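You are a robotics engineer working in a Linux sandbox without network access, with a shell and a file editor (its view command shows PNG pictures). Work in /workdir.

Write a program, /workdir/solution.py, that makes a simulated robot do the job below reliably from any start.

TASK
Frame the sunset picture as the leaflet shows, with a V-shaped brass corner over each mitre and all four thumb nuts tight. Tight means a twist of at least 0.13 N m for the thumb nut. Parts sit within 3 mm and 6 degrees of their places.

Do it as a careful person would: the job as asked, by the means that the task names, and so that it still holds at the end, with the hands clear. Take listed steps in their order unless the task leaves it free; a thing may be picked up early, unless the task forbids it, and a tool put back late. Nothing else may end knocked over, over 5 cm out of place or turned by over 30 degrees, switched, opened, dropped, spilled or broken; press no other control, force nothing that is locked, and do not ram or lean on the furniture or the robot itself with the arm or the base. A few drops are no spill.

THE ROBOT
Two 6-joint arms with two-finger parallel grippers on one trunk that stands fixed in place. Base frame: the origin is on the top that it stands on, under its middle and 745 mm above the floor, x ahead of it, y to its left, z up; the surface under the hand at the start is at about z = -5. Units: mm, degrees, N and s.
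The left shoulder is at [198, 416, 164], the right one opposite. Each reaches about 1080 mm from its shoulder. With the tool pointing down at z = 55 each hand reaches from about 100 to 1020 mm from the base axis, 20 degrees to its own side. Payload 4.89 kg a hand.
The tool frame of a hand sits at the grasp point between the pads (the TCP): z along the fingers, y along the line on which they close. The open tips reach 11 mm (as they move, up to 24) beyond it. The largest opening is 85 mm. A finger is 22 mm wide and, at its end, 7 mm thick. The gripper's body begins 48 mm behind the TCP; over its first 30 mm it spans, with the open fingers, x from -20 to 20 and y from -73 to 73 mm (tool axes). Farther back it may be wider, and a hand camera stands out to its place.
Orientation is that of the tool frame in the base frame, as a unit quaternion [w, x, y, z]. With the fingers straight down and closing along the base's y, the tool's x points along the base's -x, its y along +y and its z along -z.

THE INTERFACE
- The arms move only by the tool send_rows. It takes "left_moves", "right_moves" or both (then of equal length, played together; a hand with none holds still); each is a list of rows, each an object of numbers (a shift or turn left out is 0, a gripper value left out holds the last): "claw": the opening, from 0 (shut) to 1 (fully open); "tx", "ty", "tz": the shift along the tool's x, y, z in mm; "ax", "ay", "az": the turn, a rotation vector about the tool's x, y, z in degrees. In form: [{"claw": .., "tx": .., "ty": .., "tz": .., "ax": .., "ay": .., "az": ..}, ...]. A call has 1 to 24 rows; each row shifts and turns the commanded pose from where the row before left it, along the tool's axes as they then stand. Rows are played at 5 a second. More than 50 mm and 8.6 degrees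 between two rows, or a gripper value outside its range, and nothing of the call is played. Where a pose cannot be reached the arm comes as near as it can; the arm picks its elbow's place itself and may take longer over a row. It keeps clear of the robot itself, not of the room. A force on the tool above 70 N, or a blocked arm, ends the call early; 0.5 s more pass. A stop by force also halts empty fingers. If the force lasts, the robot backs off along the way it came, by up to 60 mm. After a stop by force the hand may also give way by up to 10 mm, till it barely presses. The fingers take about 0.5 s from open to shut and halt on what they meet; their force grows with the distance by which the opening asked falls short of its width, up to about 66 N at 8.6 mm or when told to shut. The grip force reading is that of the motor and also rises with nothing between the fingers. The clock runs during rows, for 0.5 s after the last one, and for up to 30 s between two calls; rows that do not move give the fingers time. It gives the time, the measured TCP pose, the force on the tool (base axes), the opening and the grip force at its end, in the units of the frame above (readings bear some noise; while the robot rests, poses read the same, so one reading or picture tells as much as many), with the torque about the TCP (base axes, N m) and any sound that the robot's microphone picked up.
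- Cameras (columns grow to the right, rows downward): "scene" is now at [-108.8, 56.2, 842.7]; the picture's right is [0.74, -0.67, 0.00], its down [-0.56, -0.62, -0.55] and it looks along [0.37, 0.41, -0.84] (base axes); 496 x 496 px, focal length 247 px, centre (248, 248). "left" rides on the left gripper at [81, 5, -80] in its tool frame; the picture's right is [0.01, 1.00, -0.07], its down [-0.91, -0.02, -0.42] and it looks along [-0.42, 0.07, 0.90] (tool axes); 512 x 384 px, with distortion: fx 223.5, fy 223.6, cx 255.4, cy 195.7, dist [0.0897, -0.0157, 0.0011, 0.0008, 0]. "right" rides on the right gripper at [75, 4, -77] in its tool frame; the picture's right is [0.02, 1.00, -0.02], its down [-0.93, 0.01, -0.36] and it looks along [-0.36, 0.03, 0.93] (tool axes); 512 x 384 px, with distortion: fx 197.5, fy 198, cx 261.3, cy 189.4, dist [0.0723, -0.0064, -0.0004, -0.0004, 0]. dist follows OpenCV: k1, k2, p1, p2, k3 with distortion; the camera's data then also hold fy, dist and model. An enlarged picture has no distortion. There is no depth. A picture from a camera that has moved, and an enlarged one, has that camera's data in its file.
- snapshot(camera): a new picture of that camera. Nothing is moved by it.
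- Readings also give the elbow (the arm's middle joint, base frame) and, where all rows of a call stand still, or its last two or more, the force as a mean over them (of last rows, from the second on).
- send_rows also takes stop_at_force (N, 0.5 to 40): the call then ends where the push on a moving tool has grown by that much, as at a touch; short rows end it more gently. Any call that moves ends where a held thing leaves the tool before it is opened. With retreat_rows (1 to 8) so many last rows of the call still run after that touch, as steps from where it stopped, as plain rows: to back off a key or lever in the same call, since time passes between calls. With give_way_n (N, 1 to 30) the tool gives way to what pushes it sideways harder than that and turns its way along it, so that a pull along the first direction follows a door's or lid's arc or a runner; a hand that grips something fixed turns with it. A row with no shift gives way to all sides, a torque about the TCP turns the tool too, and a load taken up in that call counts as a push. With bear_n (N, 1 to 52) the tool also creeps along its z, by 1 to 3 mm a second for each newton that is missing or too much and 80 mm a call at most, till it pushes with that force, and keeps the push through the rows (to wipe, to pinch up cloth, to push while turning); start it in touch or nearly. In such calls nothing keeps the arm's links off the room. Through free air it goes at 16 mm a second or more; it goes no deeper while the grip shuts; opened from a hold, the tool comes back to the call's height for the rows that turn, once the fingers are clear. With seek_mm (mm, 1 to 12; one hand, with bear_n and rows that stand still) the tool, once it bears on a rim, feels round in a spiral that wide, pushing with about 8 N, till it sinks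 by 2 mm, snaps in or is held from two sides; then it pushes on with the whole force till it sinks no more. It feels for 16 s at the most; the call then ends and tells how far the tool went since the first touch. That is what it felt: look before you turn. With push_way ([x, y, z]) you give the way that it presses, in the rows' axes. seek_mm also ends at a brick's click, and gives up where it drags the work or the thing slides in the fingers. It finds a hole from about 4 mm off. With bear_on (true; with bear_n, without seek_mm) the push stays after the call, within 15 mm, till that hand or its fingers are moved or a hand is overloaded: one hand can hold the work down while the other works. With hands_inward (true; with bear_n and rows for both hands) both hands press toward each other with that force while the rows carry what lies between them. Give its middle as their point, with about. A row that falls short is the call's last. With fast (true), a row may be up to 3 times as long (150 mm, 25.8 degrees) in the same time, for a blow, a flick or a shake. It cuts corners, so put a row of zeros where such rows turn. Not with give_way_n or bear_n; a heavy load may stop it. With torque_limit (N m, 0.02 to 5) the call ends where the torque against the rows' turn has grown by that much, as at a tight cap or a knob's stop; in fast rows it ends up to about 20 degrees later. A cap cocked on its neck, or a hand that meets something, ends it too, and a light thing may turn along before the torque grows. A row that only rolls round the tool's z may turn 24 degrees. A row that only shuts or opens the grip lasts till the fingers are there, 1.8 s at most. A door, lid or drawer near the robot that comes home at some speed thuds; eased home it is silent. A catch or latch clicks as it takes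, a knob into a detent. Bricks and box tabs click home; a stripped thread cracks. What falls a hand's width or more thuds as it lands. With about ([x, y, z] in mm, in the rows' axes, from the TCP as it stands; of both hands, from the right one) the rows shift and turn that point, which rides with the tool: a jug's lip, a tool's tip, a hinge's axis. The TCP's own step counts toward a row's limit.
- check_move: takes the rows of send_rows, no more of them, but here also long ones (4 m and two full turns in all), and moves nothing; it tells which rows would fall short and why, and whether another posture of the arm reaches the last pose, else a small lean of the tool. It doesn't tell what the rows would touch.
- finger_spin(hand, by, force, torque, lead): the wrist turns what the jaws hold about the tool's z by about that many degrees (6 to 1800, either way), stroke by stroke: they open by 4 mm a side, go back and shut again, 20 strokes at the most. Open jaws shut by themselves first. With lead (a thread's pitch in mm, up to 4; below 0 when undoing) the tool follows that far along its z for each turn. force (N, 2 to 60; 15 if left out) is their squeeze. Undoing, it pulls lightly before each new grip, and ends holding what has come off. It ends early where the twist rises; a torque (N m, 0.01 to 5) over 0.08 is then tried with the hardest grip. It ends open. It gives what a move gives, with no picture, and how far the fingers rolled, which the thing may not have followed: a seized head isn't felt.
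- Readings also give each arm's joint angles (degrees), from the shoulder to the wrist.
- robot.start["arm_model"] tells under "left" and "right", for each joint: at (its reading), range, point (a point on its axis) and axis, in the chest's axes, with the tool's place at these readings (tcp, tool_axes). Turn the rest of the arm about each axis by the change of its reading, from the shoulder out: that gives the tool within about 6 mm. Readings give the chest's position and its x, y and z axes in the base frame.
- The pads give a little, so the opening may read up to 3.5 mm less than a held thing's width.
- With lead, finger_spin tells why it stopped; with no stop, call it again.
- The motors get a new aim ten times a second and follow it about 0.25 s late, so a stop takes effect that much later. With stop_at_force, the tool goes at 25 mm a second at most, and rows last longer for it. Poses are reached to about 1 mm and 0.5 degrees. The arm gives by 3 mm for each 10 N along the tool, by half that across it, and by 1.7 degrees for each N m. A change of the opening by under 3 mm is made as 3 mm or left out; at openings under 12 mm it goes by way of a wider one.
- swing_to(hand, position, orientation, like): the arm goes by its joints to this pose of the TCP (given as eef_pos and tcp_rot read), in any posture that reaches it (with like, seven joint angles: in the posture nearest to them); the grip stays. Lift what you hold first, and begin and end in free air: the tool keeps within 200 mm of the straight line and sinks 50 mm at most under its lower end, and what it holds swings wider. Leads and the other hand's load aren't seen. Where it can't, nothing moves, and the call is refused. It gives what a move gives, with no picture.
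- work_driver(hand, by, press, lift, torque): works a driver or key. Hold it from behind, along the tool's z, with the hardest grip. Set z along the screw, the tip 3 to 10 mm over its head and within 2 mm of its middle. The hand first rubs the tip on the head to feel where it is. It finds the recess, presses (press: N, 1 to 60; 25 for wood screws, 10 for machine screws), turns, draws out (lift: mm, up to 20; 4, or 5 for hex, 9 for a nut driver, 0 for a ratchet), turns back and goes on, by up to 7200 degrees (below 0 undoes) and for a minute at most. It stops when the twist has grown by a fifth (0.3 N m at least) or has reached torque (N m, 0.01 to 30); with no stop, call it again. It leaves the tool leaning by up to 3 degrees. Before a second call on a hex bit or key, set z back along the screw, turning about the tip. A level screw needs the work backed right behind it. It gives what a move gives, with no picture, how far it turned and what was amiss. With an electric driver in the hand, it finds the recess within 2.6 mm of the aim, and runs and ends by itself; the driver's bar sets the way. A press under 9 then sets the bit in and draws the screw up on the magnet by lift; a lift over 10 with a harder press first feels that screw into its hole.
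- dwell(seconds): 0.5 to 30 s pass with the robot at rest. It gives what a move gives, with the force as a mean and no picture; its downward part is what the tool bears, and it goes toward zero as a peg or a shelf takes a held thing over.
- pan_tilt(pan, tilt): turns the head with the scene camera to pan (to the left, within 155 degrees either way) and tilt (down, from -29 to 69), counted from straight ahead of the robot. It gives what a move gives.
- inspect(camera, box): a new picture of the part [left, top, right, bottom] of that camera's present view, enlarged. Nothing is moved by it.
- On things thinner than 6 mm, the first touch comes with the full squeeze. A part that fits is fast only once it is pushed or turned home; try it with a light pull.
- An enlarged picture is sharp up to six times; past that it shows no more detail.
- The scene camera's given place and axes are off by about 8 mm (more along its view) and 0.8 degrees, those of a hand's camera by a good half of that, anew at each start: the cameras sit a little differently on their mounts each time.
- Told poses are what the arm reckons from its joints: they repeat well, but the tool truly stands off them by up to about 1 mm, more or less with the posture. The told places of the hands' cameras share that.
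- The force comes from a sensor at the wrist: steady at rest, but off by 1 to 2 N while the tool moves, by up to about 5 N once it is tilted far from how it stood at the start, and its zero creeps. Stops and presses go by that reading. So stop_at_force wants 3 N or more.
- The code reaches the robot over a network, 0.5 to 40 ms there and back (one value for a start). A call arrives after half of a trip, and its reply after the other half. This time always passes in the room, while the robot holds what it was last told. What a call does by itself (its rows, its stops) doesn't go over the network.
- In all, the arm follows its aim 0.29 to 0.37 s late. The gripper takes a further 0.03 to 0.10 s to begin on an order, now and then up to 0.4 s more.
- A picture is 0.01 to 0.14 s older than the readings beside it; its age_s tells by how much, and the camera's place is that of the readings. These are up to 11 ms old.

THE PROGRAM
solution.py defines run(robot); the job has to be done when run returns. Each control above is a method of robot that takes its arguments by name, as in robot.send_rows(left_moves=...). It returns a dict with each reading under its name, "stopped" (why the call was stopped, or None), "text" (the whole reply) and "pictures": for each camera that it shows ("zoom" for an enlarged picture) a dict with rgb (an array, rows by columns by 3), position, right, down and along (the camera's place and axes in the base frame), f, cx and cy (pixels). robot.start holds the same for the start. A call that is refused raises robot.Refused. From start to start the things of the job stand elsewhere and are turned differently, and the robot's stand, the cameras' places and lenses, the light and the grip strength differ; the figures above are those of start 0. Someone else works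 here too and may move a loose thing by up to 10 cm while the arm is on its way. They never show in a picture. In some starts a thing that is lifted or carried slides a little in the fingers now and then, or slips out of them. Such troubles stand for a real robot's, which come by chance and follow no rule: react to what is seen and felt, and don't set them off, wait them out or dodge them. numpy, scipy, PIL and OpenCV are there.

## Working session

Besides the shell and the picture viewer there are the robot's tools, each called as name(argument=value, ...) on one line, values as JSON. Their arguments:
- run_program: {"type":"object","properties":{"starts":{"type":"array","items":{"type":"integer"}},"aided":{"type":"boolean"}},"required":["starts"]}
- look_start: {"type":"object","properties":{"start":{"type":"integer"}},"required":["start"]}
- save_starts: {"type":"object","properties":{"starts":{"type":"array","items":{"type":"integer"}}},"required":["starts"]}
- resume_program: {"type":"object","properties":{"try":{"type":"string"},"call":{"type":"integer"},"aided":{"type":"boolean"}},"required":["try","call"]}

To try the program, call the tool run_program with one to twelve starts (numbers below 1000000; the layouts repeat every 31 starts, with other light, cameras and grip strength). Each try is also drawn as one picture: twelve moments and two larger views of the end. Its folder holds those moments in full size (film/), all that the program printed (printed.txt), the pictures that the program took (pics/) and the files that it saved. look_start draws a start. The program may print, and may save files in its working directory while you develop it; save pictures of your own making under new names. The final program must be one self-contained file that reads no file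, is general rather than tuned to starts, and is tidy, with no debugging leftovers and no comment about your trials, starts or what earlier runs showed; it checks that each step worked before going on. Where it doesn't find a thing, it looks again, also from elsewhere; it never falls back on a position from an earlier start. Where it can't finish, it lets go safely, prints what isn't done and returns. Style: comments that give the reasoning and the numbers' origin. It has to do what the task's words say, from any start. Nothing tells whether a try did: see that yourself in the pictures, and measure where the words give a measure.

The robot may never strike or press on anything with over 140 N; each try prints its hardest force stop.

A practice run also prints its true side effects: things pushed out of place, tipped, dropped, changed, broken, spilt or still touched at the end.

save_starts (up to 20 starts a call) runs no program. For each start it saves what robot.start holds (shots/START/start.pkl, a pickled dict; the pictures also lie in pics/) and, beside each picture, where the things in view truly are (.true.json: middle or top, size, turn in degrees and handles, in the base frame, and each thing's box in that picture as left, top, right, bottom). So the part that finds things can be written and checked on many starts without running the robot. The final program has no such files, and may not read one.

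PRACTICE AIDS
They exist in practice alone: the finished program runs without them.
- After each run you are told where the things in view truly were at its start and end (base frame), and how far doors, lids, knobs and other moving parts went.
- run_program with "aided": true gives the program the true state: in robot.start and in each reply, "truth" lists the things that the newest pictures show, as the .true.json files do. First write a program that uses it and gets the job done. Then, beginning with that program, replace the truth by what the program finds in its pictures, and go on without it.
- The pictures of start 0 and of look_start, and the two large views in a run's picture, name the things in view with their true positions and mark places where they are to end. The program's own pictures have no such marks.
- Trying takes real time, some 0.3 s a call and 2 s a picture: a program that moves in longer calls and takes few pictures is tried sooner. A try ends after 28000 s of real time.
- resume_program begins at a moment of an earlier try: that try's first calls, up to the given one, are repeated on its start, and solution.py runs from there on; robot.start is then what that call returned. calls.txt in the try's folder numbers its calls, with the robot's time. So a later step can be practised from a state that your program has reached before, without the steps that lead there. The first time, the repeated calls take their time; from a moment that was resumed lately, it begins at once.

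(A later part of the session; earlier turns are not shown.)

```bash
cd /workdir && cat src/k_fallen.py src/z_main.py
```

```text
# ---------------------------------------------------------------------------------------------------------------------
# Parts that have fallen, or lie where they cannot be taken. They are brought to a clear place and turned right side up.

WIDER = 17.0  # the fingers' opening beyond a part's width: a rail that leans on its lip is 8 mm wider
NUT_LEANS = (50, -30)  # of the tool, before and after it turns a nut; farther toward the camera, that would touch the mat


def upright_tool(frame, height, opening):
    """The tool pointing down a frame's z axis, with its tips at this height."""
    return frame @ shift(z=height + tip_reach(opening)) @ DOWN


def clear_spot(cell, arm, part):
    """A bare place on the mat for a part, with room for the leaning hand that may have to turn it over there."""
    half = part.boxes[..., :2].max((0, 1)) - part.boxes[..., :2].mean((0, 1)) + (20, 35)
    needed = ground_grid(np.eye(4), *(np.arange(-h, h, 5) for h in half)).reshape(-1, 3)
    leans = [np.eye(4)] + [turn('y', angle) for angle in NUT_LEANS] * (part.kind == 'nut')
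    if part.kind in RAIL_HALF:
        needed = np.r_[needed, ground_grid(np.eye(4), np.arange(-30, 31, 5), np.arange(-160, -40, 5)).reshape(-1, 3)]
        leans += [turn('x', 60), turn('x', -38)]
    tools = [upright_tool(shift(z=20) @ lean, 0, 0) for lean in leans]
    pictures = cell.view(arm, part.centre, 420) + cell.view(arm, apply(cell.leaflet, [*KIT[:2], 0]), 420)
    mat = Map(pictures, [likeness(tones_of(cell, picture), MAT) for picture in pictures], *search_area(cell, 0, None), 5)
    for other in (cell.panel, *cell.parts):
        mat.values[other.distance(mat.points, axes=2) < 8] = 1 if other is part else -3
    mat.values -= np.float32(np.linalg.norm(mat.points - cell.panel.centre, axis=2) / 2e4)  # near the frame, if all else is equal
    spots = [spot for yaw in range(0, 360, 15) for spot in mat.slide(needed, NOTHING, [yaw], 0.7)[:12]]
    for mark, spot in best_first(spots):
        if (cell.ease(arm, [spot @ tool for tool in tools]) > 12
                and min(hand_room(cell, part, spot @ tool, 20) for tool in tools) > 5):
            log('spot', P(spot), mark)
            return spot
    raise Trouble(f'there is no clear place for the {part.kind}')


def rough_grips(cell, part, pose, leans=(0, 15, 30)):
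    """(mark, arm, tool) of the grips on a part whose pose is only roughly known: wide, and down to what it lies on."""
    deeper, grips = (RAIL_HEIGHT - RAIL_LIP) * (part.kind in RAIL_HALF), []
    for arm, lean in itertools.product(cell.arms, leans):
        for grip, cost in grips_of(part, lean):
            tool = shift(z=-deeper) @ pose @ grip
            ease = cell.ease(arm, [tool, shift(z=60) @ tool])
            if ease > 0:
                room = hand_room(cell, part, tool, grip_width(part) + WIDER)
                grips.append((min(room, 4) + (min(ease, 12) - 12 - cost - 2 * (arm is not cell.working)) / 10, arm, tool))
    return best_first(grips)


def shove(cell, part):
    """Draws a part away from what keeps the fingers off it, pressing on its top: the pads grip better than the mat."""
    def room(way):
        points = apply(shift(*way) @ part.pose, part.hull()[part.hull()[:, 2] > 0])
        return np.min([other.distance(points) for other in (cell.panel, *cell.parts) if other is not part], 0).clip(None, 25).mean()

    top = shift(*apply(part.pose, np.r_[part.boxes[0].mean(0)[:2], part.boxes[0, 1, 2]]))
    ways = [apply(turn('z', angle + 10 * cell.attempt), [30, 0, 0]) for angle in range(0, 360, 30)]
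    for way in sorted(ways, key=lambda way: -room(way / 3) - room(way)):
        start = top @ lying(*way / 8, np.degrees(np.arctan2(way[1], way[0])))
        arm, tools = fingertips(cell, [start, shift(*way) @ start], (90, 270))
        if tools:
            log('shove', way)
            cell.travel(arm, shift(z=40) @ tools[0], opening=0)
            arm.lower(shift(z=-25) @ tools[0], force=3)
            arm.play([shift(*share * way - [0, 0, 1]) @ arm.aim for share in np.linspace(0, 1, 9)], stop_at_force=20)
            arm.rise(45)
            part.pose = shift(*way) @ part.pose
            return
    raise cell.forget(part, 'is out of reach')


def straddle(cell, arm, part, tool):
    """Lowers the fingers on either side of a part till they touch what it lies on, and shuts them. Returns its width."""
    cell.travel(arm, shift(z=50) @ tool, opening=grip_width(part) + WIDER)
    if arm.lower(shift(z=-10) @ tool, force=3, step=4):
        arm.line(shift(z=0.5 if part.kind == 'corner' else 1.5) @ arm.aim)
    arm.line(shift(z=tip_reach(grip_width(part)) - tip_reach(arm.opening)) @ arm.aim)
    arm.grip(0)
    log('straddle', part.kind, arm.opening / part.scale, apply(arm.pose, [0, 0, tip_reach(arm.opening)])[2] - cell.table)
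    return arm.opening / part.scale


def roll_rail(cell, arm, part, width):
    """Rolls a fallen rail one step nearer to standing. Its width between the pads tells how it lies: on its top (26 mm),
    from where it goes onto its outer side (22), and from there over its foot till it leans on its lip (34)."""
    s, middle = part.scale, lying(*arm.aim[:2, 3], cell.table, yaw_of(arm.aim @ DOWN))
    arm.grip(width * s + 8)
    heights = []
    for side in (-1, 1):
        tool = upright_tool(middle @ shift(y=side * (width * s / 2 + 3)), 0, 0)
        arm.line(shift(z=tool[2, 3] + 38 - arm.aim[2, 3]) @ arm.aim)
        arm.play([shift(z=38) @ tool] * 3, opening=0)
        arm.lower(shift(z=2) @ tool, force=3)
        heights.append(arm.pose[2, 3] - tool[2, 3])
    arm.rise(40)
    log('sides', np.array(heights))
    on_side, leaning = width < 24, width > 29
    flip = turn('z', 180 * ((heights[0] > heights[1]) == on_side))
    middle = middle @ flip  # it is to roll toward -y: to its high side, but from its outer side to the low one
    if leaning:  # the open tips press on either side of its ridge and roll it about the foot's edge, 9 mm off the middle
        cell.travel(arm, upright_tool(middle @ shift(z=35) @ turn('x', -8) @ flip, 0, 13), opening=13)
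        arm.lower(shift(z=-25) @ arm.aim, force=3, step=2)
        edge = middle @ shift(y=-9 * s)
        arm.play([shift(z=-1.5) @ edge @ turn('x', angle) @ inverse(edge) @ arm.aim for angle in range(0, 46, 3)])
        log('rolled', arm.force)
        arm.play([shift(z=1.5) @ arm.aim, arm.aim @ shift(z=-4), arm.aim @ shift(z=-10)])
        part.pose = middle @ turn('z', 180) @ shift(y=5)
    else:  # it is held by the flange that stands up, and set on its edge, tipped 6 degrees past its balance
        aside, height, thickness, angle = (7, 15, RAIL_LIP, 59) if on_side else (-7, 15, 12, 54)
        tool = upright_tool(middle @ shift(y=aside * s), height * s, thickness)
        cell.travel(arm, shift(z=25) @ tool @ flip, opening=thickness + 14)
        arm.lower(tool @ flip)
        take_up(cell, arm, part, thickness * s)
        goal = upright_tool(cell.spot @ shift(z=45) @ turn('x', angle), 0, thickness) @ flip
        cell.travel(arm, goal)
        arm.lower(shift(z=-38) @ goal, force=3)
        log('tipped', arm.pose[2, 3] - goal[2, 3] + 45)
        arm.held, part.pose = None, cell.spot
        cell.parts.insert(0, part)
        arm.grip(max(arm.opening + 4, 13))
        arm.line(arm.aim @ shift(z=-25), 4)
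    arm.rise(50)


def turn_nut(cell, arm, part, width):
    """Turns a nut from its side by a quarter turn, or from an end by two, about the line on which the fingers close."""
    s, middle = part.scale, lying(*arm.aim[:2, 3], cell.table, yaw_of(arm.aim @ DOWN))
    if abs(width - 2 * NUT_RADIUS) > 1:
        raise Trouble('the fingers are not square to the nut')
    take_up(cell, arm, part, width * s)
    set_down(cell, arm, part, upright_tool(cell.spot, 0, width))
    arm.rise(40)
    height = feel(cell, cell.spot @ shift(z=8)) + 8
    for _ in range(1 if height > 16.2 * s else 2 * part.doubted):
        # The pads take it with their lower corner, so that they clear the mat at either lean.
        centre = cell.spot @ shift(z=height / 2)
        tools = [upright_tool(centre @ turn('y', angle) @ shift(x=-4), -3, width) for angle in NUT_LEANS]
        cell.travel(arm, shift(z=25) @ tools[0], opening=width + 14)
        arm.lower(tools[0], force=3)
        arm.line(shift(z=0.5) @ arm.aim)
        take_up(cell, arm, part, width * s)
        set_down(cell, arm, part, tools[1])
        arm.rise(30)
        height = 2 * NUT_RADIUS * s


def set_down(cell, arm, part, tool):
    cell.travel(arm, shift(z=30) @ tool)
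    arm.lower(shift(z=-6) @ tool, force=3)
    arm.held, part.pose = None, arm.pose @ inverse(arm.hold)
    part.pose = lying(*part.pose[:2, 3], cell.table, yaw_of(part.pose))
    cell.parts.insert(0, part)
    arm.play([arm.aim] * 3, opening=arm.opening + 4)
    arm.grip(arm.opening + 10)


def rescue(cell, part):
    """One step toward a part's lying free and right side up; after each it has to be looked at anew."""
    there = cell.spot is not None and np.linalg.norm((part.centre - cell.spot[:3, 3])[:2]) < 50
    grips = rough_grips(cell, part, part.pose, (0,) if there else (0, 15, 30))
    log('rescue', part.kind, there, grips and grips[0][0])
    if not grips or grips[0][0] < -2 or part.kind in BAR:
        return shove(cell, part)
    _, arm, tool = grips[0]
    cell.change_to(arm)
    spot = cell.spot if there else clear_spot(cell, arm, part)
    width = straddle(cell, arm, part, tool)
    if not 0.65 < width * part.scale / grip_width(part) < 1.4:
        arm.grip(arm.opening + 10)
        arm.rise(50)
        return shove(cell, part)
    if there and part.kind in RAIL_HALF:
        return roll_rail(cell, arm, part, width)
    if there and part.kind == 'nut':
        return turn_nut(cell, arm, part, width)
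    tips = apply(arm.aim, [0, 0, tip_reach(arm.opening)])
    take_up(cell, arm, part, arm.opening)
    cell.spot = spot
    set_down(cell, arm, part, spot @ inverse(lying(*tips, yaw_of(tool @ DOWN))) @ shift(z=-40) @ arm.aim)
    arm.rise(45)

# ---------------------------------------------------------------------------------------------------------------------
# The job

ATTEMPTS = 6
STEPS = [('finding the kit', get_ready), ('measuring the right camera', call_in_right),
         ('the picture', lay_sheet, 'picture'), ('finding the pane', look_at_pane),
         ('the spacer', put_card, 'spacer'), ('the window mount', put_card, 'mount'), ('the pane', lay_sheet, 'pane'),
         *[('a long rail', put_flat, 'long rail')] * 2, *[('a short rail', put_flat, 'short rail')] * 2,
         ('bringing the studs within reach', slide_frame),
         *[('a brass corner', put_flat, 'corner')] * 4, *[('a thumb nut', screw_on)] * 4]


def carry_out(cell, name, step, *arguments):
    """Tries a step until it works; after each failure the hand is emptied and lifted. True if it worked."""
    for cell.attempt in range(ATTEMPTS):
        try:
            step(cell, *arguments)
            print(f'Done: {name}.')
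            return True
        except Trouble as trouble:
            print(f'Trouble with {name}: {trouble}.')
        for _ in range(2):  # the part may slip while it is being put back
            try:
                let_go(cell, cell.working)
                break
            except Trouble as trouble:
                print(f'Trouble letting go: {trouble}.')
    return False


def run(robot):
    cell = Cell(robot)
    for index, step in enumerate(STEPS):
        if not carry_out(cell, *step):
            print('Not done: ' + ', '.join(name for name, *_ in STEPS[index:]) + '.')
            break
    carry_out(cell, 'taking the hands clear', lambda cell: cell.park(cell.working))
```

```bash
cd /workdir && cat src/i_flat.py
```

```text
# ---------------------------------------------------------------------------------------------------------------------
# The parts that lie flat: they are taken from above and lowered straight onto their seats

CLEARLY = 0.85  # of the edges of a part that lies as it should, at least this share fits
HOVER = 55.0  # a carried part's underside over the panel, clear of the studs
UNDER = 5.0  # the tips reach this far under spacer and mount, for a safe hold; these drop the last bit between the pins
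ENGAGED = 6.2  # a nut's height over its seat when its thread meets the stud's; on top of the stud it is 9.5


def grip_width(part):
    return {**BAR, 'corner': 2 * LEG_HALF, 'nut': 2 * NUT_RADIUS}.get(part.kind, RAIL_OUT + RAIL_IN) * part.scale


def grips_of(part, lean):
    """The tool's poses on a part, each with a cost. Near a base or the leaflet the tool has to lean; it does so about
    the line on which the fingers close, and by 30 degrees at most toward the camera, which would get too low."""
    s, kind, width = part.scale, part.kind, grip_width(part)
    if kind in BAR:  # across a side, best the middle of a long one
        low, (a, b) = -UNDER, np.array(SHEET) * s - width / 2
        places = [(turn('z', yaw) @ shift(x, b), abs(x) / 20) for yaw in (0, 180) for x in (0, -30, 30)]
        places += [(turn('z', yaw) @ shift(y=a), 3) for yaw in (90, 270)]
    elif kind in RAIL_HALF:  # by its lip, so that the inner finger stays over the pane
        low = (RAIL_HEIGHT - RAIL_LIP) * s + 1.5
        places = [(shift(x, (RAIL_OUT - RAIL_IN) / 2 * s), abs(x) / 5) for x in (0, -20, 20)]
    elif kind == 'corner':  # across a leg
        low, out = -0.3, LEG_HALF * s + 17 + abs(lean) / 10
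        places = [(lying(-out, 0, 0, 180), 0), (lying(0, -out, 0, 270), 0)]
    else:
        low, places = 3.5, [(turn('z', yaw), 0) for yaw in range(0, 180, 45)]
    grips = []
    for (place, cost), yaw, angle in itertools.product(places, (0, 180), {lean, -lean} - {-45}):
        sin, cos = np.sin(np.radians(angle)), np.cos(np.radians(angle))  # the 22 mm wide tips then hold with a corner
        tips = shift(-11 * cos * angle / 45, 0, low + 11 * abs(sin)) @ turn('y', angle)
        hidden = 3 * (kind == 'corner' and yaw == 180)  # the knee then lies behind the fingers, for the camera
        hidden += max(0, -angle) / 8 * (kind != 'nut')  # and a low camera sees little of part and panel
        grips.append((place @ turn('z', yaw) @ tips @ shift(z=tip_reach(width)) @ DOWN, cost + hidden + lean / 3))
    return grips


def hand_room(cell, part, tool, opening):
    """How near the fingers (22 mm wide, 7 mm thick at the end, then spreading) and the camera get to other parts. What
    the part lies on does not count: the tips stop on that."""
    profile = [(0, 0), (7, 0), (9, 10), (12, 22), (16, 36), (28, 48), (38, 62), (63 - opening / 2, 81)]
    fingers = [(x, side * (opening / 2 + out), tip_reach(opening) - up)
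               for x in (-11, -4, 4, 11) for side in (-1, 1) for out, up in profile]
    points = apply(tool, np.r_[fingers, box_corners((60, -34, -124), (108, 39, -76))])
    points[:, 2] = np.maximum(points[:, 2], part.pose[2, 3] + 4)
    return min(other.distance(points).min() for other in [cell.panel, *cell.parts] if other is not part)


def is_covered(cell, arm, part, tool):
    """Whether the frame stands between the hand's camera and a part."""
    ray = np.linspace(part.centre, (tool @ arm.mount)[:3, 3], 30)
    return any(other.distance(ray).min() < 5 for other in cell.seated(*RAIL_HALF))


def plan_flat(cell, part):
    """The arm, grip and seat for a part, chosen so that the others of its kind can also get to a seat; or None.

    Room beyond 12 mm earns nothing, so a plain grip by the arm that is at work wins wherever it will do."""
    seats = cell.free_seats(part.kind)
    parts = [part, *(other for other in cell.loose(part.kind) if other is not part)][:len(seats)]
    best = {}
    for lean in (0, 15, 30, 45):
        for arm in cell.arms:
            putting = {}  # a round nut gives the same few tool poses again and again

            def put_ease(seat):
                tool = cell.panel.pose @ seat @ grip
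                key = (tool.round(1) + 0).tobytes()
                if key not in putting:
                    putting[key] = cell.ease(arm, [tool, shift(z=45) @ tool], apply(inverse(grip), part.hull()))
                return putting[key]

            for grip, cost in grips_of(part, lean):
                cost += 2 * (arm is not cell.working)
                for i, each in enumerate(parts):
                    tool = each.pose @ grip
                    take = min(cell.ease(arm, [tool, shift(z=70) @ tool]), 4 * hand_room(cell, each, tool, grip_width(each) + 10))
                    blind = 3 * is_covered(cell, arm, each, shift(z=16) @ tool)
                    for j, turns in enumerate(seats if take > 0 else []):
                        seat = max(turns, key=put_ease)
                        ease = min(take, put_ease(seat))
                        mark = min(4 * ease - 9, ease, 12) + 0.01 * (take + put_ease(seat)) - cost - blind
                        if ease > 0 and mark > best.get((i, j), [-99])[0]:
                            best[i, j] = mark, arm, grip, seat
        orders = [order for order in itertools.permutations(range(len(seats)), len(parts)) if (0, order[0]) in best]
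        marks = {order: [best.get(pair, [-50])[0] for pair in enumerate(order)] for order in orders}
        order = max(orders, key=lambda order: sum(marks[order]), default=None)
        if order and min(marks[order]) > 12 - (lean + 15) / 3:  # more lean could not do better
            break
    if not order:
        return None
    log('plan', part.kind, best[0, order[0]][1].name, 'lean', round(tilt_of(best[0, order[0]][2])), np.array(marks[order]))
    return best[0, order[0]][1:]


def measure_part(cell, arm, part, pictures, spread, reaches):
    """Refines a lying part's pose from pictures, the last one just taken. Returns the share of its edges that fit."""
    if part.kind in ('corner', 'nut'):
        pictures = [cell.enlarge(arm, pictures[-1], part.bodies(), 10)]
    if part.kind == 'nut':  # the gleams and shades on its dome are stronger than its edge, so only the material counts
        pictures[0].rgb = np.dstack([100 * brassiness(tones_of(cell, pictures[0]))] * 3)
    tip = spread if part.kind in BAR and len(pictures) > 1 else 1e-3  # these lie on bars, and may have tipped off one
    height = spread / 4 if part.kind == 'corner' else tip  # their rest is 11 to 13 mm high
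    pose, share = fit_pose(pictures, part.outline, part.pose,
                           (spread, spread, height, tip, tip, 1e-3 if part.kind == 'nut' else spread), reaches)
    log('measure', part.kind, six_of(inverse(part.pose) @ pose), share)
    part.pose = pose
    return share


def look_closely(cell, arm, part):
    """Finds a part anew from straight above; someone may have moved it since it was last seen. Returns the share of its
    edges that fit."""
    two = part.kind in BAR or part.kind in cell.astray  # two views tell the height
    for _ in range(3):
        pictures = []
        for aside in (-45, 45) if two else (0,):
            pictures += cell.view(arm, part.centre + aside * part.pose[:3, int(part.kind in RAIL_HALF)], 240)
        others = [other.centre for other in cell.loose(part.kind) if other is not part]
        found = [(mark / np.hypot(80, np.linalg.norm(seen.centre - part.centre)), seen)
                 for mark, seen in detect(cell, pictures, part.kind, part.centre)
                 if not any(np.linalg.norm((seen.centre - other)[:2]) < 12 for other in others)]
        if not found:
            break
        seen = best_first(found)[0][1]
        if np.linalg.norm((seen.centre - part.centre)[:2]) < 20:
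            part.pose = seen.pose
            share = measure_part(cell, arm, seen, pictures, 4, (8, 5, 3, 1.5) if part.kind in BAR else (4, 2.5, 1.5))
            if share > (0.5 if part.kind in BAR or not two else CLEARLY):
                part.pose = seen.pose
            return share
        cell.mistaken.append((part.kind, part.pose[:2, 3]))
        part.pose, part.doubted = seen.pose, False
    raise cell.forget(part, 'is not where it seemed to be')


def take_flat(cell, arm, part, grip):
    """Takes a part, keeping an eye on it till the fingers are just above it."""
    width = grip_width(part)
    above, opening = {'corner': (25, 85), 'nut': (35, 50)}.get(part.kind, (50, width + 30))

    def watch(part, least):
        if not is_covered(cell, arm, part, arm.pose) and measure_part(cell, arm, part, [cell.look(arm)], 2, (3, 1.5, 1)) < least:
            raise Trouble(f'the {part.kind} has moved')

    cell.travel(arm, shift(z=above) @ part.pose @ grip, opening)
    watch(part, 0.5)
    tool, under = part.pose @ grip, UNDER * (part.kind in BAR)
    arm.line(shift(z=16 + under) @ tool, opening=width + 10)
    watch(copy.copy(part), 0.35)  # the fingers now hide too much of it for a measurement
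    if arm.lower(tool, step=4):
        if arm.pose[2, 3] > tool[2, 3] + under + 2.5:
            raise Trouble(f'the fingers met something beside the {part.kind}')
        arm.line(shift(z=0.3) @ arm.aim)
    grip = grip @ shift(*(inverse(tool) @ arm.pose)[:3, 3] * [1, 0, 1])  # the fingers centre the part
    take_up(cell, arm, part, width)
    arm.hold = grip
    if part.kind in BAR:  # if it has tipped, the way has to allow for its lowest corner
        measure_hold(arm, part, [from_tool(arm, cell.look(arm))])


def from_tool(arm, picture):
    """The picture with its camera placed in the tool's frame, in which a held part stands still."""
    picture, back = copy.copy(picture), inverse(arm.pose)
    picture.pose, picture.hidden = back @ picture.pose, [apply(back, body) for body in picture.hidden]
    return picture


def centre_on_stud(cell, arm, picture, seat):
    """Rails and corners have play, so the aim is taken at the stud itself: a flat top 3 mm wide, with a 1 mm chamfer."""
    tip = pose = cell.panel.pose @ shift(*seat[:2, 3], STUD[2] * cell.scale)
    close = cell.enlarge(arm, picture, tip[:3, 3], 8)
    rings = (circle(0, 0, 0, 1.5, count=24) + circle(0, 0, -1, 2.5, count=40)).scaled(cell.scale)
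    for steps in (np.arange(-3.5, 3.6, 0.25), np.arange(-0.3, 0.31, 0.1)):
        support, pose = best_supported([close], rings, [pose @ shift(x, y) for x in steps for y in steps])
    log('stud', (pose - tip)[:2, 3], support)
    DEBUG.append(('stud', close.call, tip, pose))
    if support > 0.3:
        cell.set_panel(shift(*(pose - tip)[:2, 3]) @ cell.panel.pose)


def measure_hold(arm, part, pictures):
    """Finds how a part lies in the fingers. The pads fix it across them, but thin card may droop; and if the edges don't
    fit, it has slid down or swung between them."""
    fingers, droop = shift(z=tip_reach(arm.opening) - 3), 1.0 if part.kind in BAR else 0.1
    outline = {'nut': part.outline, 'corner': Outline(*part.outline.columns()[:3])}.get(part.kind, part.outline.solid())
    turns = (1e-3,) * 3 if part.kind == 'nut' else (droop, 0.15, 0.15)
    pose, share = fit_pose(pictures, outline, inverse(arm.hold), (0.5, 0.3, 0.2, *turns), (2.5, 1.5, 1), fingers)
    if share < 0.9 and part.kind != 'nut':
        guesses = [fingers @ turn('y', a) @ turn('x', b * droop) @ inverse(arm.hold @ fingers)
                   for a in range(-10, 11, 5) for b in (-8, 0, 8)]
        fits = [fit_pose(pictures[-1:], outline, guess, (1, 0.3, 2, 4 * droop, 3, 0.2), (5, 3, 2, 1.5, 1), fingers)
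                for guess in guesses]
        pose, share = max([(pose, share)] + [(slid, fit - 0.07) for slid, fit in fits], key=lambda pair: pair[1])
    log('in hand', six_of(inverse(fingers) @ pose @ arm.hold @ fingers), share)
    if share < 0.55:
        raise Trouble(f'the {part.kind} has shifted in the fingers')
    arm.hold = inverse(pose)


def aim_flat(cell, arm, part, seat):
    """Carries a part over its seat, measuring the panel and the part in the fingers on the way."""
    hover, small, held = shift(z=HOVER * cell.scale - seat[2, 3]) @ seat @ arm.hold, part.kind in ('corner', 'nut'), []
    camera = (hover @ arm.mount)[:3, 3]
    sight = (camera - hover[:3, 2] * (camera[2] - STUD[2] * cell.scale) / hover[2, 2])[:2]

    def look_at(place):
        stops = [cell.panel.pose @ shift(*share * (place - sight)) @ hover for share in (1, 0.7, 0.4, 0)]
        cell.travel(arm, next((stop for stop in stops if cell.ease(arm, [stop], arm.load) > 8), stops[-1]))
        part.pose = arm.pose @ inverse(arm.hold)
        picture = cell.look(arm)
        held.append(from_tool(arm, cell.enlarge(arm, picture, part.bodies(), 8) if small else picture))
        picture.hidden += part.bodies()
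        return picture

    # The hand first stops where its camera looks at the middle of the panel, and so sees edges all round.
    for least in (0.72, 0.55):
        pictures = [look_at(np.clip(sight, (-65, -40), (65, 40))), look_at(seat[:2, 3] if small else sight)]
        if measure_panel(cell, pictures, cell.panel.pose, (3, 2, 1.5), least):
            break
        find_panel_again(cell, arm)
    else:
        raise Trouble('the back panel cannot be measured')
    if small:
        centre_on_stud(cell, arm, pictures[1], seat)
    cell.travel(arm, cell.panel.pose @ hover)
    measure_hold(arm, part, held[-2:])


def set_in(cell, arm, part, seat):
    """Lowers a part onto its pins or its stud, and lets go once it is down. Returns how much too high it seemed then."""
    s, place = cell.scale, cell.panel.pose @ seat
    goal = shift(z=ENGAGED * s * (part.kind == 'nut')) @ place @ arm.hold
    if part.kind in RAIL_HALF:
        # A rail goes down 7 mm outside its place and then in between its neighbours, before the pins reach its holes.
        out = 7 * place[:3, 1]
        arm.line(shift(*out + [0, 0, (STUD[2] + 3) * s]) @ goal)
        if not arm.lower(shift(*out + [0, 0, 16.5 * s]) @ goal):
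            arm.play([shift(*share * out + [0, 0, 16.5 * s]) @ goal for share in (0.7, 0.4, 0.2, 0, 0)])
    else:
        arm.settle(shift(z=(STUD[2] + 3) * s - seat[2, 3]) @ place @ arm.hold)
    arm.lower(shift(z=-2) @ goal, step=2.5)
    log('short', arm.pose[2, 3] - goal[2, 3], arm.force)
    force, home = 4 if part.kind in (*BAR, 'nut') else 9, goal[2, 3] + UNDER * (part.kind in BAR)
    if arm.pose[2, 3] > home + 0.8:  # heights are known to about 1 mm
        ease_home(arm, home + 1.8, force)
    # On top of its stud a nut is 3 mm too high; on their pins a corner is 5 mm and the others 13 or more. Less than that
    # comes of a slide in the fingers.
    high = arm.pose[2, 3] - home
    if high > {'nut': 1.8, 'corner': 3.8}.get(part.kind, 6):
        raise Trouble(f'the {part.kind} does not go down')
    arm.held = None
    arm.grip(grip_width(part) + 24)  # a part may cling to a pad: at this width the pins strip it off
    note_seated(cell, part, seat)
    arm.rise(35)
    return high


def is_on_seat(cell, arm, part):
    """Sees from above whether a rail or a corner is on its seat. A glare may hide it, so it gets a second look."""
    for point in (cell.panel.pose[:3, 3], part.centre):
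        pictures = cell.view(arm, point, 230)
        if not measure_panel(cell, pictures, cell.panel.pose, (6, 3, 1.5)):
            pictures = find_panel_again(cell, arm)
        pose, share = fit_pose(pictures, part.outline.solid(), part.pose, (1, 1, 1e-3, 1e-3, 1e-3, 1), (3, 2), tolerance=1.2)
        log('seat', part.kind, six_of(inverse(part.pose) @ pose)[[0, 1, 5]], share)
        if share > 0.45:
            return True
    return False


def choose_flat(cell, kind):
    """A loose part of this kind, measured and lying as it should, and the plan for it."""
    if cell.attempt > 1:
        cell.astray.add(kind)
    if not cell.loose(kind):
        take_stock(cell, survey(cell))
    if not cell.loose(kind):
        raise Trouble(f'no {kind} is in sight')
    part = cell.loose(kind)[0]
    for _ in range(6):
        plan = plan_flat(cell, part)
        cell.change_to(plan[0] if plan else min(cell.arms, key=lambda arm: abs(np.linalg.norm(part.centre - arm.chain.base) - 450)))
        share = look_closely(cell, cell.working, part)
        fallen = kind in cell.astray and kind not in BAR and (share < CLEARLY or part.doubted)
        if share < 0.5 and not fallen:
            raise cell.forget(part, 'is not where it seemed to be')
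        plan = None if fallen else plan_flat(cell, part)
        if plan:
            part.doubted = True
            return part, plan
        rescue(cell, part)
        part.doubted = False
    raise cell.forget(part, 'cannot be brought to lie as it should')


def put_flat(cell, kind):
    part, (arm, grip, seat) = choose_flat(cell, kind)
    cell.change_to(arm)
    take_flat(cell, arm, part, grip)
    aim_flat(cell, arm, part, seat)
    high = set_in(cell, arm, part, seat)
    if kind in (*RAIL_HALF, 'corner'):
        top = shift(-PIN_GAP / 2 * part.scale, 0, BRASS * part.scale) if kind == 'corner' else shift(0, 8, RAIL_HEIGHT * part.scale)
        if not is_on_seat(cell, arm, part) or high > 1.8 and feel(cell, part.pose @ top) > 2:
            cell.parts.insert(0, cell.parts.pop())
            part.seat = None
            cell.astray.add(kind)
            raise Trouble(f'the {kind} is not down on its seat')


def put_card(cell, kind):
    """Spacer or mount. The side that was held went down by feel; the far one could still hang on a pin."""
    if not cell.seated(kind):
        put_flat(cell, kind)
    part = cell.seated(kind)[0]
    a, b = (np.array(SHEET) - BAR[kind] / 2) * cell.scale
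    hand = apply(inverse(part.pose), cell.working.pose[:3, 3])[:2]
    check_sheet(cell, part, sorted([(0, b), (0, -b), (a, 0), (-a, 0)], key=lambda place: hand @ place)[:2])
```

```bash
cd /workdir && cat src/e_cell.py
```

```text
# ---------------------------------------------------------------------------------------------------------------------
# The cell: what is known of the room, and moves through it. One arm works at a time while the other waits aside.

POLE = [((0, 0, z), 55) for z in (0, 40)] + [((-0.17 * z, 0, z), 40) for z in range(80, 880, 40)]  # the head's stand
PARKED = (330.0, 430.0)  # a waiting hand's distance from its base, and its height
CARRY = 68.0  # over the table; clears the finished frame, which is 53 mm high
RACK_ZONE = ((-340, 400, 0), (-90, 620, 175))  # from the leaflet's foot: kept clear of until the upright sheets are found
WAYS = [*itertools.product((CARRY, 130, 200, 300), ((0, 2000), (340, 2000)), (True, False)),
        *itertools.product((100, 200, 300, 400), ((340, 600), (340, 480), (300, 300)), (False,))]


class Cell:
    def __init__(self, robot):
        self.robot = robot
        self.readings = dict(robot.start)
        self.left, self.right = Arm(self, 'left'), Arm(self, 'right')
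        self.working = self.left
        self.table = -5.0  # as told, until it is measured
        self.scale = 1.0
        self.parts = []
        self.panel = None
        self.slot = None  # where the picture stood in the rack
        self.leaflet = None  # the pose of the middle of its foot, x toward the wall
        self.leaflet_half = 260.0  # half its width, with room for error until it is measured
        self.carry = 230.0  # the least height of a way; it clears the upright sheets until these are found
        self.surveys = 0
        self.attempt = 0  # at the present step; a new attempt looks from another side
        self.mistaken = []  # (kind, place) of what proved not to be there
        self.astray = set()  # the kinds of which a part has fallen or is missing: it may lie anywhere and anyhow
        self.spot = None  # the clear place on the mat to which such a part was last brought

    def call(self, name, **arguments):
        try:
            reply = getattr(self.robot, name)(**arguments)
        except self.robot.Refused as refusal:
            raise Trouble(f'{name} was refused: {refusal}') from refusal
        self.readings.update(reply)
        return reply

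    @property
    def arms(self):
        """Those that can work, the one that is at work first."""
        return [arm for arm in (self.working, self.other(self.working)) if arm.calibrated]

    def other(self, arm):
        return self.right if arm is self.left else self.left

    def loose(self, *kinds):
        return [part for part in self.parts if part.seat is None and part.kind in kinds]

    def seated(self, *kinds):
        return [part for part in self.parts if part.seat is not None and part.kind in kinds]

    def free_seats(self, kind):
        taken = [part.seat[:2, 3] for part in self.seated(kind)]
        return [turns for turns in seats_of(kind, self.scale)
                if not any(np.linalg.norm(turns[0][:2, 3] - place) < 20 for place in taken)]

    def set_panel(self, pose):
        self.panel.pose = pose
        for part in self.seated(*ORDER):
            part.pose = pose @ part.seat

    def forget(self, part, reason):
        self.parts.remove(part)
        self.mistaken.append((part.kind, part.pose[:2, 3]))
        return Trouble(f'the {part.kind} {reason}')

    # Clearance

    def leaflet_distance(self, points):
        x, y, z = np.moveaxis(apply(inverse(self.leaflet), points), -1, 0)
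        slope = np.radians(LEAFLET_SLOPE)
        wedge = np.maximum.reduce([np.cos(slope) * z - np.sin(slope) * x, np.abs(y) - self.leaflet_half, z - 285])
        return np.minimum(wedge, 185 - x)  # the wall is just behind its top

    def room_distance(self, points):
        """How far points are from the leaflet, the wall behind it, the head's stand and the sheets in the rack."""
        centres, radii = (np.array(column) for column in zip(*POLE))
        distance = np.min(np.linalg.norm(points[:, None] - centres, axis=2) - radii, axis=1)
        if self.leaflet is not None:
            distance = np.minimum(distance, self.leaflet_distance(points))
            if self.slot is None:
                distance = np.minimum(distance, box_distance(apply(inverse(self.leaflet), points), *RACK_ZONE))
        for part in self.loose('picture', 'pane'):  # thickened, so that no way passes through between two of its steps
            distance = np.minimum(distance, part.distance(points) - 15)
        return distance

    def room_clearance(self, arm, joints):
        """The rack may stand close to the base, which turns on the spot and so needs no margin."""
        return np.min((self.room_distance(arm.chain.spheres(joints)) - arm.chain.radii)[arm.chain.swings])

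    def clearance(self, arm, joints, load=NOTHING, parked=False):
        """The least room that the arm, and what it holds, has to the room and to the other arm (once it is parked)."""
        centres, radii, link = arm.chain.spheres(joints), arm.chain.radii, arm.chain.link
        other = self.other(arm)
        theirs = other.chain.spheres(other.parking if parked else other.joints)
        points = apply(arm.chain.forward(joints), np.r_[load, [[0, 0, 15]]])
        least = np.where(link < 5, 50, 0.7 * radii)  # check_move has the arms meet at these gaps; 50 is safe for all

        def gap(a, a_radii, b, b_radii):
            return np.min(np.linalg.norm(a[:, None] - b, axis=2) - np.reshape(a_radii, (-1, 1)) - b_radii)

        return min(self.room_clearance(arm, joints),
                   np.min((centres[:, 2] - radii)[(link > 0) & (link < 5)]) - self.table - 55,
                   max(gap(centres, radii + 50, theirs, other.chain.radii), gap(centres, radii + least, theirs, other.chain.radii) / 4),
                   gap(centres[link == 5], radii[link == 5], centres[link < 2], radii[link < 2]),
                   gap(points, 12, centres[link < 3], radii[link < 3]), gap(points, 0, theirs, other.chain.radii),
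                   np.min(self.room_distance(points)) + 10, *(4 * np.abs(joints - stop).max() - 12 for stop in arm.barred))

    def ease(self, arm, poses, load=NOTHING):
        """How comfortable a run of poses is: its least clearance in mm or slack in thirds of a degree; 30 is plenty."""
        joints, least = arm.chain.solve(poses[0]), 30.0
        for pose in poses:
            joints = None if joints is None else arm.chain.follow(pose, joints)
            if joints is None:
                return -99.0
            least = min(least, self.clearance(arm, joints, load, parked=True), 3 * arm.chain.slack(joints))
        return least

    # Ways

    def raised(self, arm, pose, height):
        """The pose, lifted if need be till the fingers and what they hold are this high over the table."""
        lowest = apply(pose, np.r_[arm.load, [[0, 0, 24]]])[:, 2].min()
        return shift(z=max(0, self.table + height - lowest)) @ pose

    def way(self, arm, goal, height, straight, radii):
        """Joint angles along a way: up to `height`, to within `radii` of the arm's base, across in a straight line or
        by the joints, and likewise down to the goal. None where the arm cannot follow."""
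        chain = arm.chain
        tops = [self.raised(arm, pose, height) for pose in (arm.aim, goal)]
        spokes = [(pose[:3, 3] - chain.base)[:2] for pose in tops]
        ends = [shift(*unit(spoke) * np.clip(np.linalg.norm(spoke), *radii) - spoke) @ top for spoke, top in zip(spokes, tops)]
        path = [chain.follow(arm.aim, arm.joints)]

        def extend(a, b):
            distance, angle = apart(a, b)
            count = int(max(distance / 40, angle / 8)) + 1
            for i in range(count if distance + angle > 0.5 else 0):
                if path[-1] is not None:
                    path.append(chain.follow(between(a, b, (i + 1) / count), path[-1]))

        extend(arm.aim, tops[0])
        extend(tops[0], ends[0])
        if straight:
            extend(*ends)
        else:
            first, last = path[-1], chain.solve(goal)
            last = chain.follow(ends[1], last)
            if first is None or last is None:
                return None
            poses = [chain.forward(first + share * (last - first)) for share in np.linspace(0, 1, 9)]
            length, angle = np.sum([apart(a, b) for a, b in zip(poses, poses[1:])], axis=0)
            count = int(max(length / 42, angle / 7.8)) + 1
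            for share in np.arange(1, count + 1) / count:  # the joints' way may sag: keep it up
                joints = first + share * (last - first)
                path.append(chain.follow(self.raised(arm, chain.forward(joints), height), joints))
        extend(ends[1], tops[1])
        extend(tops[1], goal)
        return None if any(joints is None or chain.slack(joints) < -3 for joints in path[1:]) else path

    def travel(self, arm, goal, opening=None):
        """Takes the lowest way to the goal that keeps 20 mm clear of everything, or as clear as its ends are."""
        last = arm.chain.solve(goal)
        if last is None:
            raise NoWay(f'the {arm.name} arm does not reach {goal[:3, 3].round()}')
        half = (arm.opening if opening is None else opening) / 2 + 7
        load = np.r_[arm.load, [[0, -half, 15], [0, half, 15]]]
        wanted = min(20, self.clearance(arm, arm.joints, load) - 2, self.clearance(arm, last, load) - 2)
        ways = []
        for height, radii, straight in WAYS:
            path = self.way(arm, goal, max(height, self.carry), straight, radii)
            if path is None:
                continue
            gap = min((self.clearance(arm, a + share * (b - a), load)
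                       for a, b in zip(path, path[1:]) for share in (1 / 3, 2 / 3, 1)), default=wanted)
            if gap >= min(2 * wanted, wanted, 3):
                ways.append((gap, [arm.chain.forward(joints) for joints in path[1:-1]] + [goal]))
            if gap >= wanted:
                break
        if not ways:
            raise NoWay(f'the {arm.name} arm finds no clear way to {goal[:3, 3].round()}')
        poses = max(ways, key=lambda way: way[0])[1]
        if arm.held:  # start and stop gently with a part in the hand
            poses = [between(arm.aim, poses[0], 0.3), *poses[:-1], between(([arm.aim] + poses)[-2], goal, 0.7), goal]
        start = arm.aim
        try:
            arm.play(poses, opening)
            if np.linalg.norm(arm.force) > 15:
                raise Blocked(f'the {arm.name} hand has met something')
        except Blocked:  # back off along the way, or every new way would start in the same touch
            reached = np.argmin([sum(apart(arm.pose, pose)) for pose in poses])
            arm.play([start, *poses][reached::-1][:3])
            raise
        if max(apart(arm.aim, goal)) > 1:
            arm.line(goal)
        distance, angle = apart(arm.pose, goal)
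        if distance > 6 or angle > 3:
            raise Trouble(f'the {arm.name} arm ended {distance:.0f} mm and {angle:.0f} degrees off its aim')

    def draw_in(self, arm):
        """Back toward its base and up, without any swing: the one move that is safe before the room is known."""
        away = unit((arm.aim[:3, 3] - arm.chain.base)[:2])
        goal = lying(*(arm.chain.base[:2] + PARKED[0] * away), PARKED[1], yaw_of(arm.aim @ DOWN)) @ DOWN
        arm.line(arm.chain.forward(np.r_[arm.joints[0], arm.chain.solve(goal)[1:]]), 45, opening=85)
        arm.parking = arm.joints

    def choose_parking(self):
        """An arm waits drawn in, and swung outward as far as the wall and the sheets in the rack let it: 120 degrees
        take even its shoulder, which sticks out sideways, out of the other arm's way."""
        for arm, side in ((self.left, 1), (self.right, -1)):
            def is_free(joints):
                centres, radii = arm.chain.spheres(joints), arm.chain.radii
                return np.min(self.leaflet_distance(centres) - radii) > 110 and self.room_clearance(arm, joints) > 20

            sweep = [arm.chain.solve(lying(*arm.chain.base[:2], PARKED[1], side * swing) @ shift(x=PARKED[0]) @ DOWN)
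                     for swing in range(-20, 125, 5)]
            for arm.parking in itertools.takewhile(is_free, itertools.dropwhile(lambda joints: not is_free(joints), sweep)):
                pass

    def park(self, arm):
        if np.abs(arm.joints - arm.parking).max() > 3:
            self.travel(arm, arm.chain.forward(arm.parking), opening=85)

    def change_to(self, arm):
        self.park(self.other(arm))
        self.working = arm

    def heading(self, arm, point):
        """The yaw at which the hand's camera is on the side of the arm's own base."""
        return np.degrees(np.arctan2(*(point - arm.chain.base)[1::-1]))

    # Pictures

    def arm_bodies(self, looking=None):
        """The arms, what they hold and the head's stand as small convex bodies, to mask them in pictures."""
        ball = unit(np.array([p for p in itertools.product((-1, 0, 1), repeat=3) if any(p)], float))[::2]
        spheres, grippers = POLE[:14], []
        for arm in (self.left, self.right):
            keep = arm.chain.link < (5 if arm is looking else 6)
            spheres += zip(arm.chain.spheres(arm.joints)[keep], arm.chain.radii[keep])
            grippers += gripper_bodies(arm.pose, arm.opening)
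            if arm.held:
                grippers += Part(arm.held.kind, arm.pose @ inverse(arm.hold), self.scale).bodies()
        return [centre + 1.15 * radius * np.r_[ball, -ball] for centre, radius in spheres] + grippers

    def overview(self, point):
        """The head camera's picture toward a point."""
        self.call('pan_tilt', pan=round(np.degrees(np.arctan2(point[1], point[0] + 150))), tilt=55)
        self.call('dwell', seconds=0.5)
        return Picture(self.call('snapshot', camera='scene')['pictures']['scene'], hidden=self.arm_bodies())

    def look(self, arm):
        arm.play([arm.aim])  # a picture is older than the readings, so the arm has to have stood a moment
        data = self.call('snapshot', camera=arm.name)['pictures'][arm.name]
        arm.note_mount(data)
        return Picture(data, arm.camera_error, gripper_bodies(arm.pose, arm.opening))

    def enlarge(self, arm, picture, points, margin):
        """An enlarged picture of where these points lie in one just taken, with a margin in mm round them."""
        points = np.reshape(points, (-1, 1, 3)) + box_corners((-margin, -margin, 0), (margin, margin, 0))
        pixels = np.clip(picture.project(points.reshape(-1, 3))[0], 0, picture.size - 1)
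        low, high = pixels.min(0), pixels.max(0)
        half = np.clip(((high - low + 16) / picture.size).max(), 1 / 6, 1) * picture.size / 2  # sharp up to 6 times
        middle = np.clip((low + high) / 2, half, picture.size - half)
        box = np.r_[middle - half, middle + half].astype(int).tolist()
        return Picture(self.call('inspect', camera=arm.name, box=box)['pictures']['zoom'], arm.camera_error, picture.hidden)

    def in_sight(self, arm, tool, point):
        """False if an arm would stand between the hand's camera and the point."""
        ray = np.linspace((tool @ arm.mount)[:3, 3], point, 20)[:, None]
        other = self.other(arm)
        return all((np.linalg.norm(ray - chain.spheres(joints), axis=2) > chain.radii)[:, chain.link < 4].all()
                   for chain, joints in ((arm.chain, arm.chain.solve(tool)), (other.chain, other.joints)))

    def view(self, arm, point, height, directions=None):
        """A list with one picture of a point, taken this high over it from the first of the directions (yaw, lean) that
        leaves the arm room; empty if none does. The point shows 10 degrees over the middle, since the fingers take up
        the picture's lower part. At a lean of 15 degrees it is straight below the camera."""
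        if arm is not self.working:
            self.change_to(arm)
        if directions is None:
            yaw = self.heading(arm, point) + 70 * self.attempt
            directions = directions_of(yaw + np.array([0, 180, -90, 90, -45, 45]), (12, -5, 28, -22, 45))
        for room, (yaw, lean) in itertools.product((20, 4), directions):
            tool = turn('z', yaw) @ turn('y', lean) @ DOWN
            camera = tool @ arm.mount
            sight = camera[:3, :3] @ [0, -0.174, 0.985]
            pose = shift(*(point - camera[:3, 3] + sight * height / sight[2])) @ tool
            if self.ease(arm, [pose], arm.load) > room and self.in_sight(arm, pose, point):
                try:
                    self.travel(arm, pose, opening=None if arm.held else 85)
                except NoWay:
                    continue
                picture = self.look(arm)
                picture.hidden = self.arm_bodies(arm)
                return [picture]
        return []


def directions_of(yaws, leans):
    return [(yaw, lean) for lean in leans for yaw in yaws]
```

```bash
cd /workdir && for s in 187 188 189; do echo "== $s"; grep -nE "STEP|DROPPED|rescue|straddle|sides|rolled|tipped|Trouble|shove|spot" runs/037_start$s/log.txt | grep -v "^.*STEP [0-3] " | cut -c1-130 | tail -42; done
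```

```text
== 187
69:[180 326s] DROPPED mount [ 371.7  216.7   90.3 -165.6    0.3]
70:[180 326s] Trouble with the window mount: dropped.
87:[224 390s] STEP 6 the pane
97:[254 456s] STEP 7 a long rail
106:[270 479s] DROPPED long rail [206.2 -30.4 102.   -5.3   0.4]
107:[270 479s] Trouble with a long rail: dropped.
124:[289 512s] rescue long rail False 4.0
125:[295 525s] spot [417.8 218.   -4.6   5.1   0. ] 0.91
126:[300 538s] straddle long rail 25.84 35.64
131:[314 559s] rescue long rail True 4.0
132:[318 575s] straddle long rail 25.84 10.14
133:[326 589s] sides [15.98  2.58]
135:[329 594s] Trouble with a long rail: the fingers missed the long rail.
141:[344 617s] rescue long rail True 4.0
142:[348 635s] straddle long rail 25.84 10.14
143:[356 649s] sides [16.18  5.88]
145:[359 654s] Trouble with a long rail: the left arm: stopped in row 1 (left hand): the held thing left the tool; the commanded p
153:[377 694s] rescue long rail False 4.0
154:[384 713s] spot [408.4 267.4  -4.6   5.1   0. ] 0.95
155:[390 728s] straddle long rail 33.76 1.45
160:[405 754s] rescue long rail True 4.0
161:[410 770s] straddle long rail 33.76 1.65
162:[418 783s] sides [ 1.68 12.88]
163:[421 792s] rolled [0.5 0.1 4.8]
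167:[431 809s] rescue long rail True 4.0
168:[436 826s] straddle long rail 33.76 1.75
169:[444 839s] sides [ 1.98 12.78]
170:[447 848s] rolled [ 0.9 -0.2  3.1]
174:[455 856s] rescue long rail True 4.0
175:[460 873s] straddle long rail 33.23 1.61
176:[468 886s] sides [1.98 1.58]
177:[471 894s] rolled [-1.4 -0.6 -1. ]
181:[480 907s] rescue long rail True 4.0
182:[486 928s] straddle long rail 24.05 10.24
183:[494 942s] sides [16.08  1.68]
185:[497 946s] Trouble with a long rail: the fingers missed the long rail.
189:[506 958s] rescue long rail True 4.0
190:[511 976s] straddle long rail 0.0 11.68
191:[513 978s] shove [22.98 19.28  0.  ]
196:[529 1007s] rescue long rail False 4.0
197:[535 1020s] spot [407.5 277.3  -4.6   5.1   0. ] 0.97
199:[540 1032s] Trouble with a long rail: the left arm: stopped in row 1 (left hand): the held thing left the tool; the commanded 
== 188
36:[104 187s] Trouble with the picture: the left arm: stopped in row 6 (left hand): the held thing left the tool; the commanded po
61:[217 422s] Trouble with the picture: the picture does not lie flat.
86:[330 654s] Trouble with the picture: the picture does not lie flat.
111:[443 884s] Trouble with the picture: the picture does not lie flat.
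136:[557 1115s] Trouble with the picture: the picture does not lie flat.
== 189
188:[383 695s] shove [29.54  5.21  0.  ]
205:[405 762s] Trouble with a short rail: the short rail is not where it seemed to be.
224:[441 842s] STEP 10 a short rail
246:[466 916s] rescue short rail False -4.0
247:[466 916s] shove [ 0. 30.  0.]
260:[482 959s] rescue short rail False -4.0
261:[482 959s] shove [ 0. 30.  0.]
274:[503 1024s] rescue short rail False -4.0
275:[503 1024s] shove [ 0. 30.  0.]
292:[525 1097s] Trouble with a short rail: the short rail is not where it seemed to be.
312:[557 1188s] rescue short rail False 4.0
313:[563 1206s] spot [ 341.9 -103.3   -5.3  -14.8    0. ] 0.99
314:[568 1217s] straddle short rail 10.66 0.53
315:[570 1220s] shove [29.54  5.21  0.  ]
321:[580 1239s] rescue short rail False 4.0
322:[586 1258s] spot [ 341.9 -103.3   -5.3  -14.8    0. ] 0.99
323:[591 1268s] straddle short rail 10.66 0.33
324:[593 1271s] shove [29.54  5.21  0.  ]
329:[603 1290s] rescue short rail False 4.0
330:[609 1310s] spot [ 341.9 -103.3   -5.3  -14.8    0. ] 0.99
331:[614 1322s] straddle short rail 10.66 0.33
332:[616 1325s] shove [29.54  5.21  0.  ]
338:[626 1341s] rescue short rail False 4.0
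339:[632 1360s] spot [ 341.9 -103.3   -5.3  -14.8    0. ] 0.99
340:[637 1370s] straddle short rail 10.66 0.74
341:[639 1373s] shove [29.54  5.21  0.  ]
347:[649 1392s] rescue short rail False 4.0
348:[655 1412s] spot [ 341.9 -103.3   -5.3  -14.8    0. ] 0.99
349:[660 1423s] straddle short rail 10.66 0.33
350:[662 1426s] shove [29.54  5.21  0.  ]
356:[672 1442s] rescue short rail False 4.0
357:[678 1462s] spot [ 341.9 -103.3   -5.3  -14.8    0. ] 0.99
358:[683 1472s] straddle short rail 10.66 0.63
359:[685 1475s] shove [29.54  5.21  0.  ]
360:[689 1485s] Trouble with a short rail: the short rail cannot be brought to lie as it should.
378:[715 1545s] rescue short rail False 4.0
379:[721 1563s] spot [105.9 140.7  -5.3 -89.8   0. ] 0.99
380:[726 1574s] straddle short rail 11.39 0.74
381:[728 1576s] shove [28.19 10.26  0.  ]
388:[751 1629s] Trouble with a short rail: the short rail is not where it seemed to be.
407:[785 1741s] Trouble with a short rail: the short rail is not where it seemed to be.
424:[821 1849s] Trouble with a short rail: the short rail is not where it seemed to be.
```

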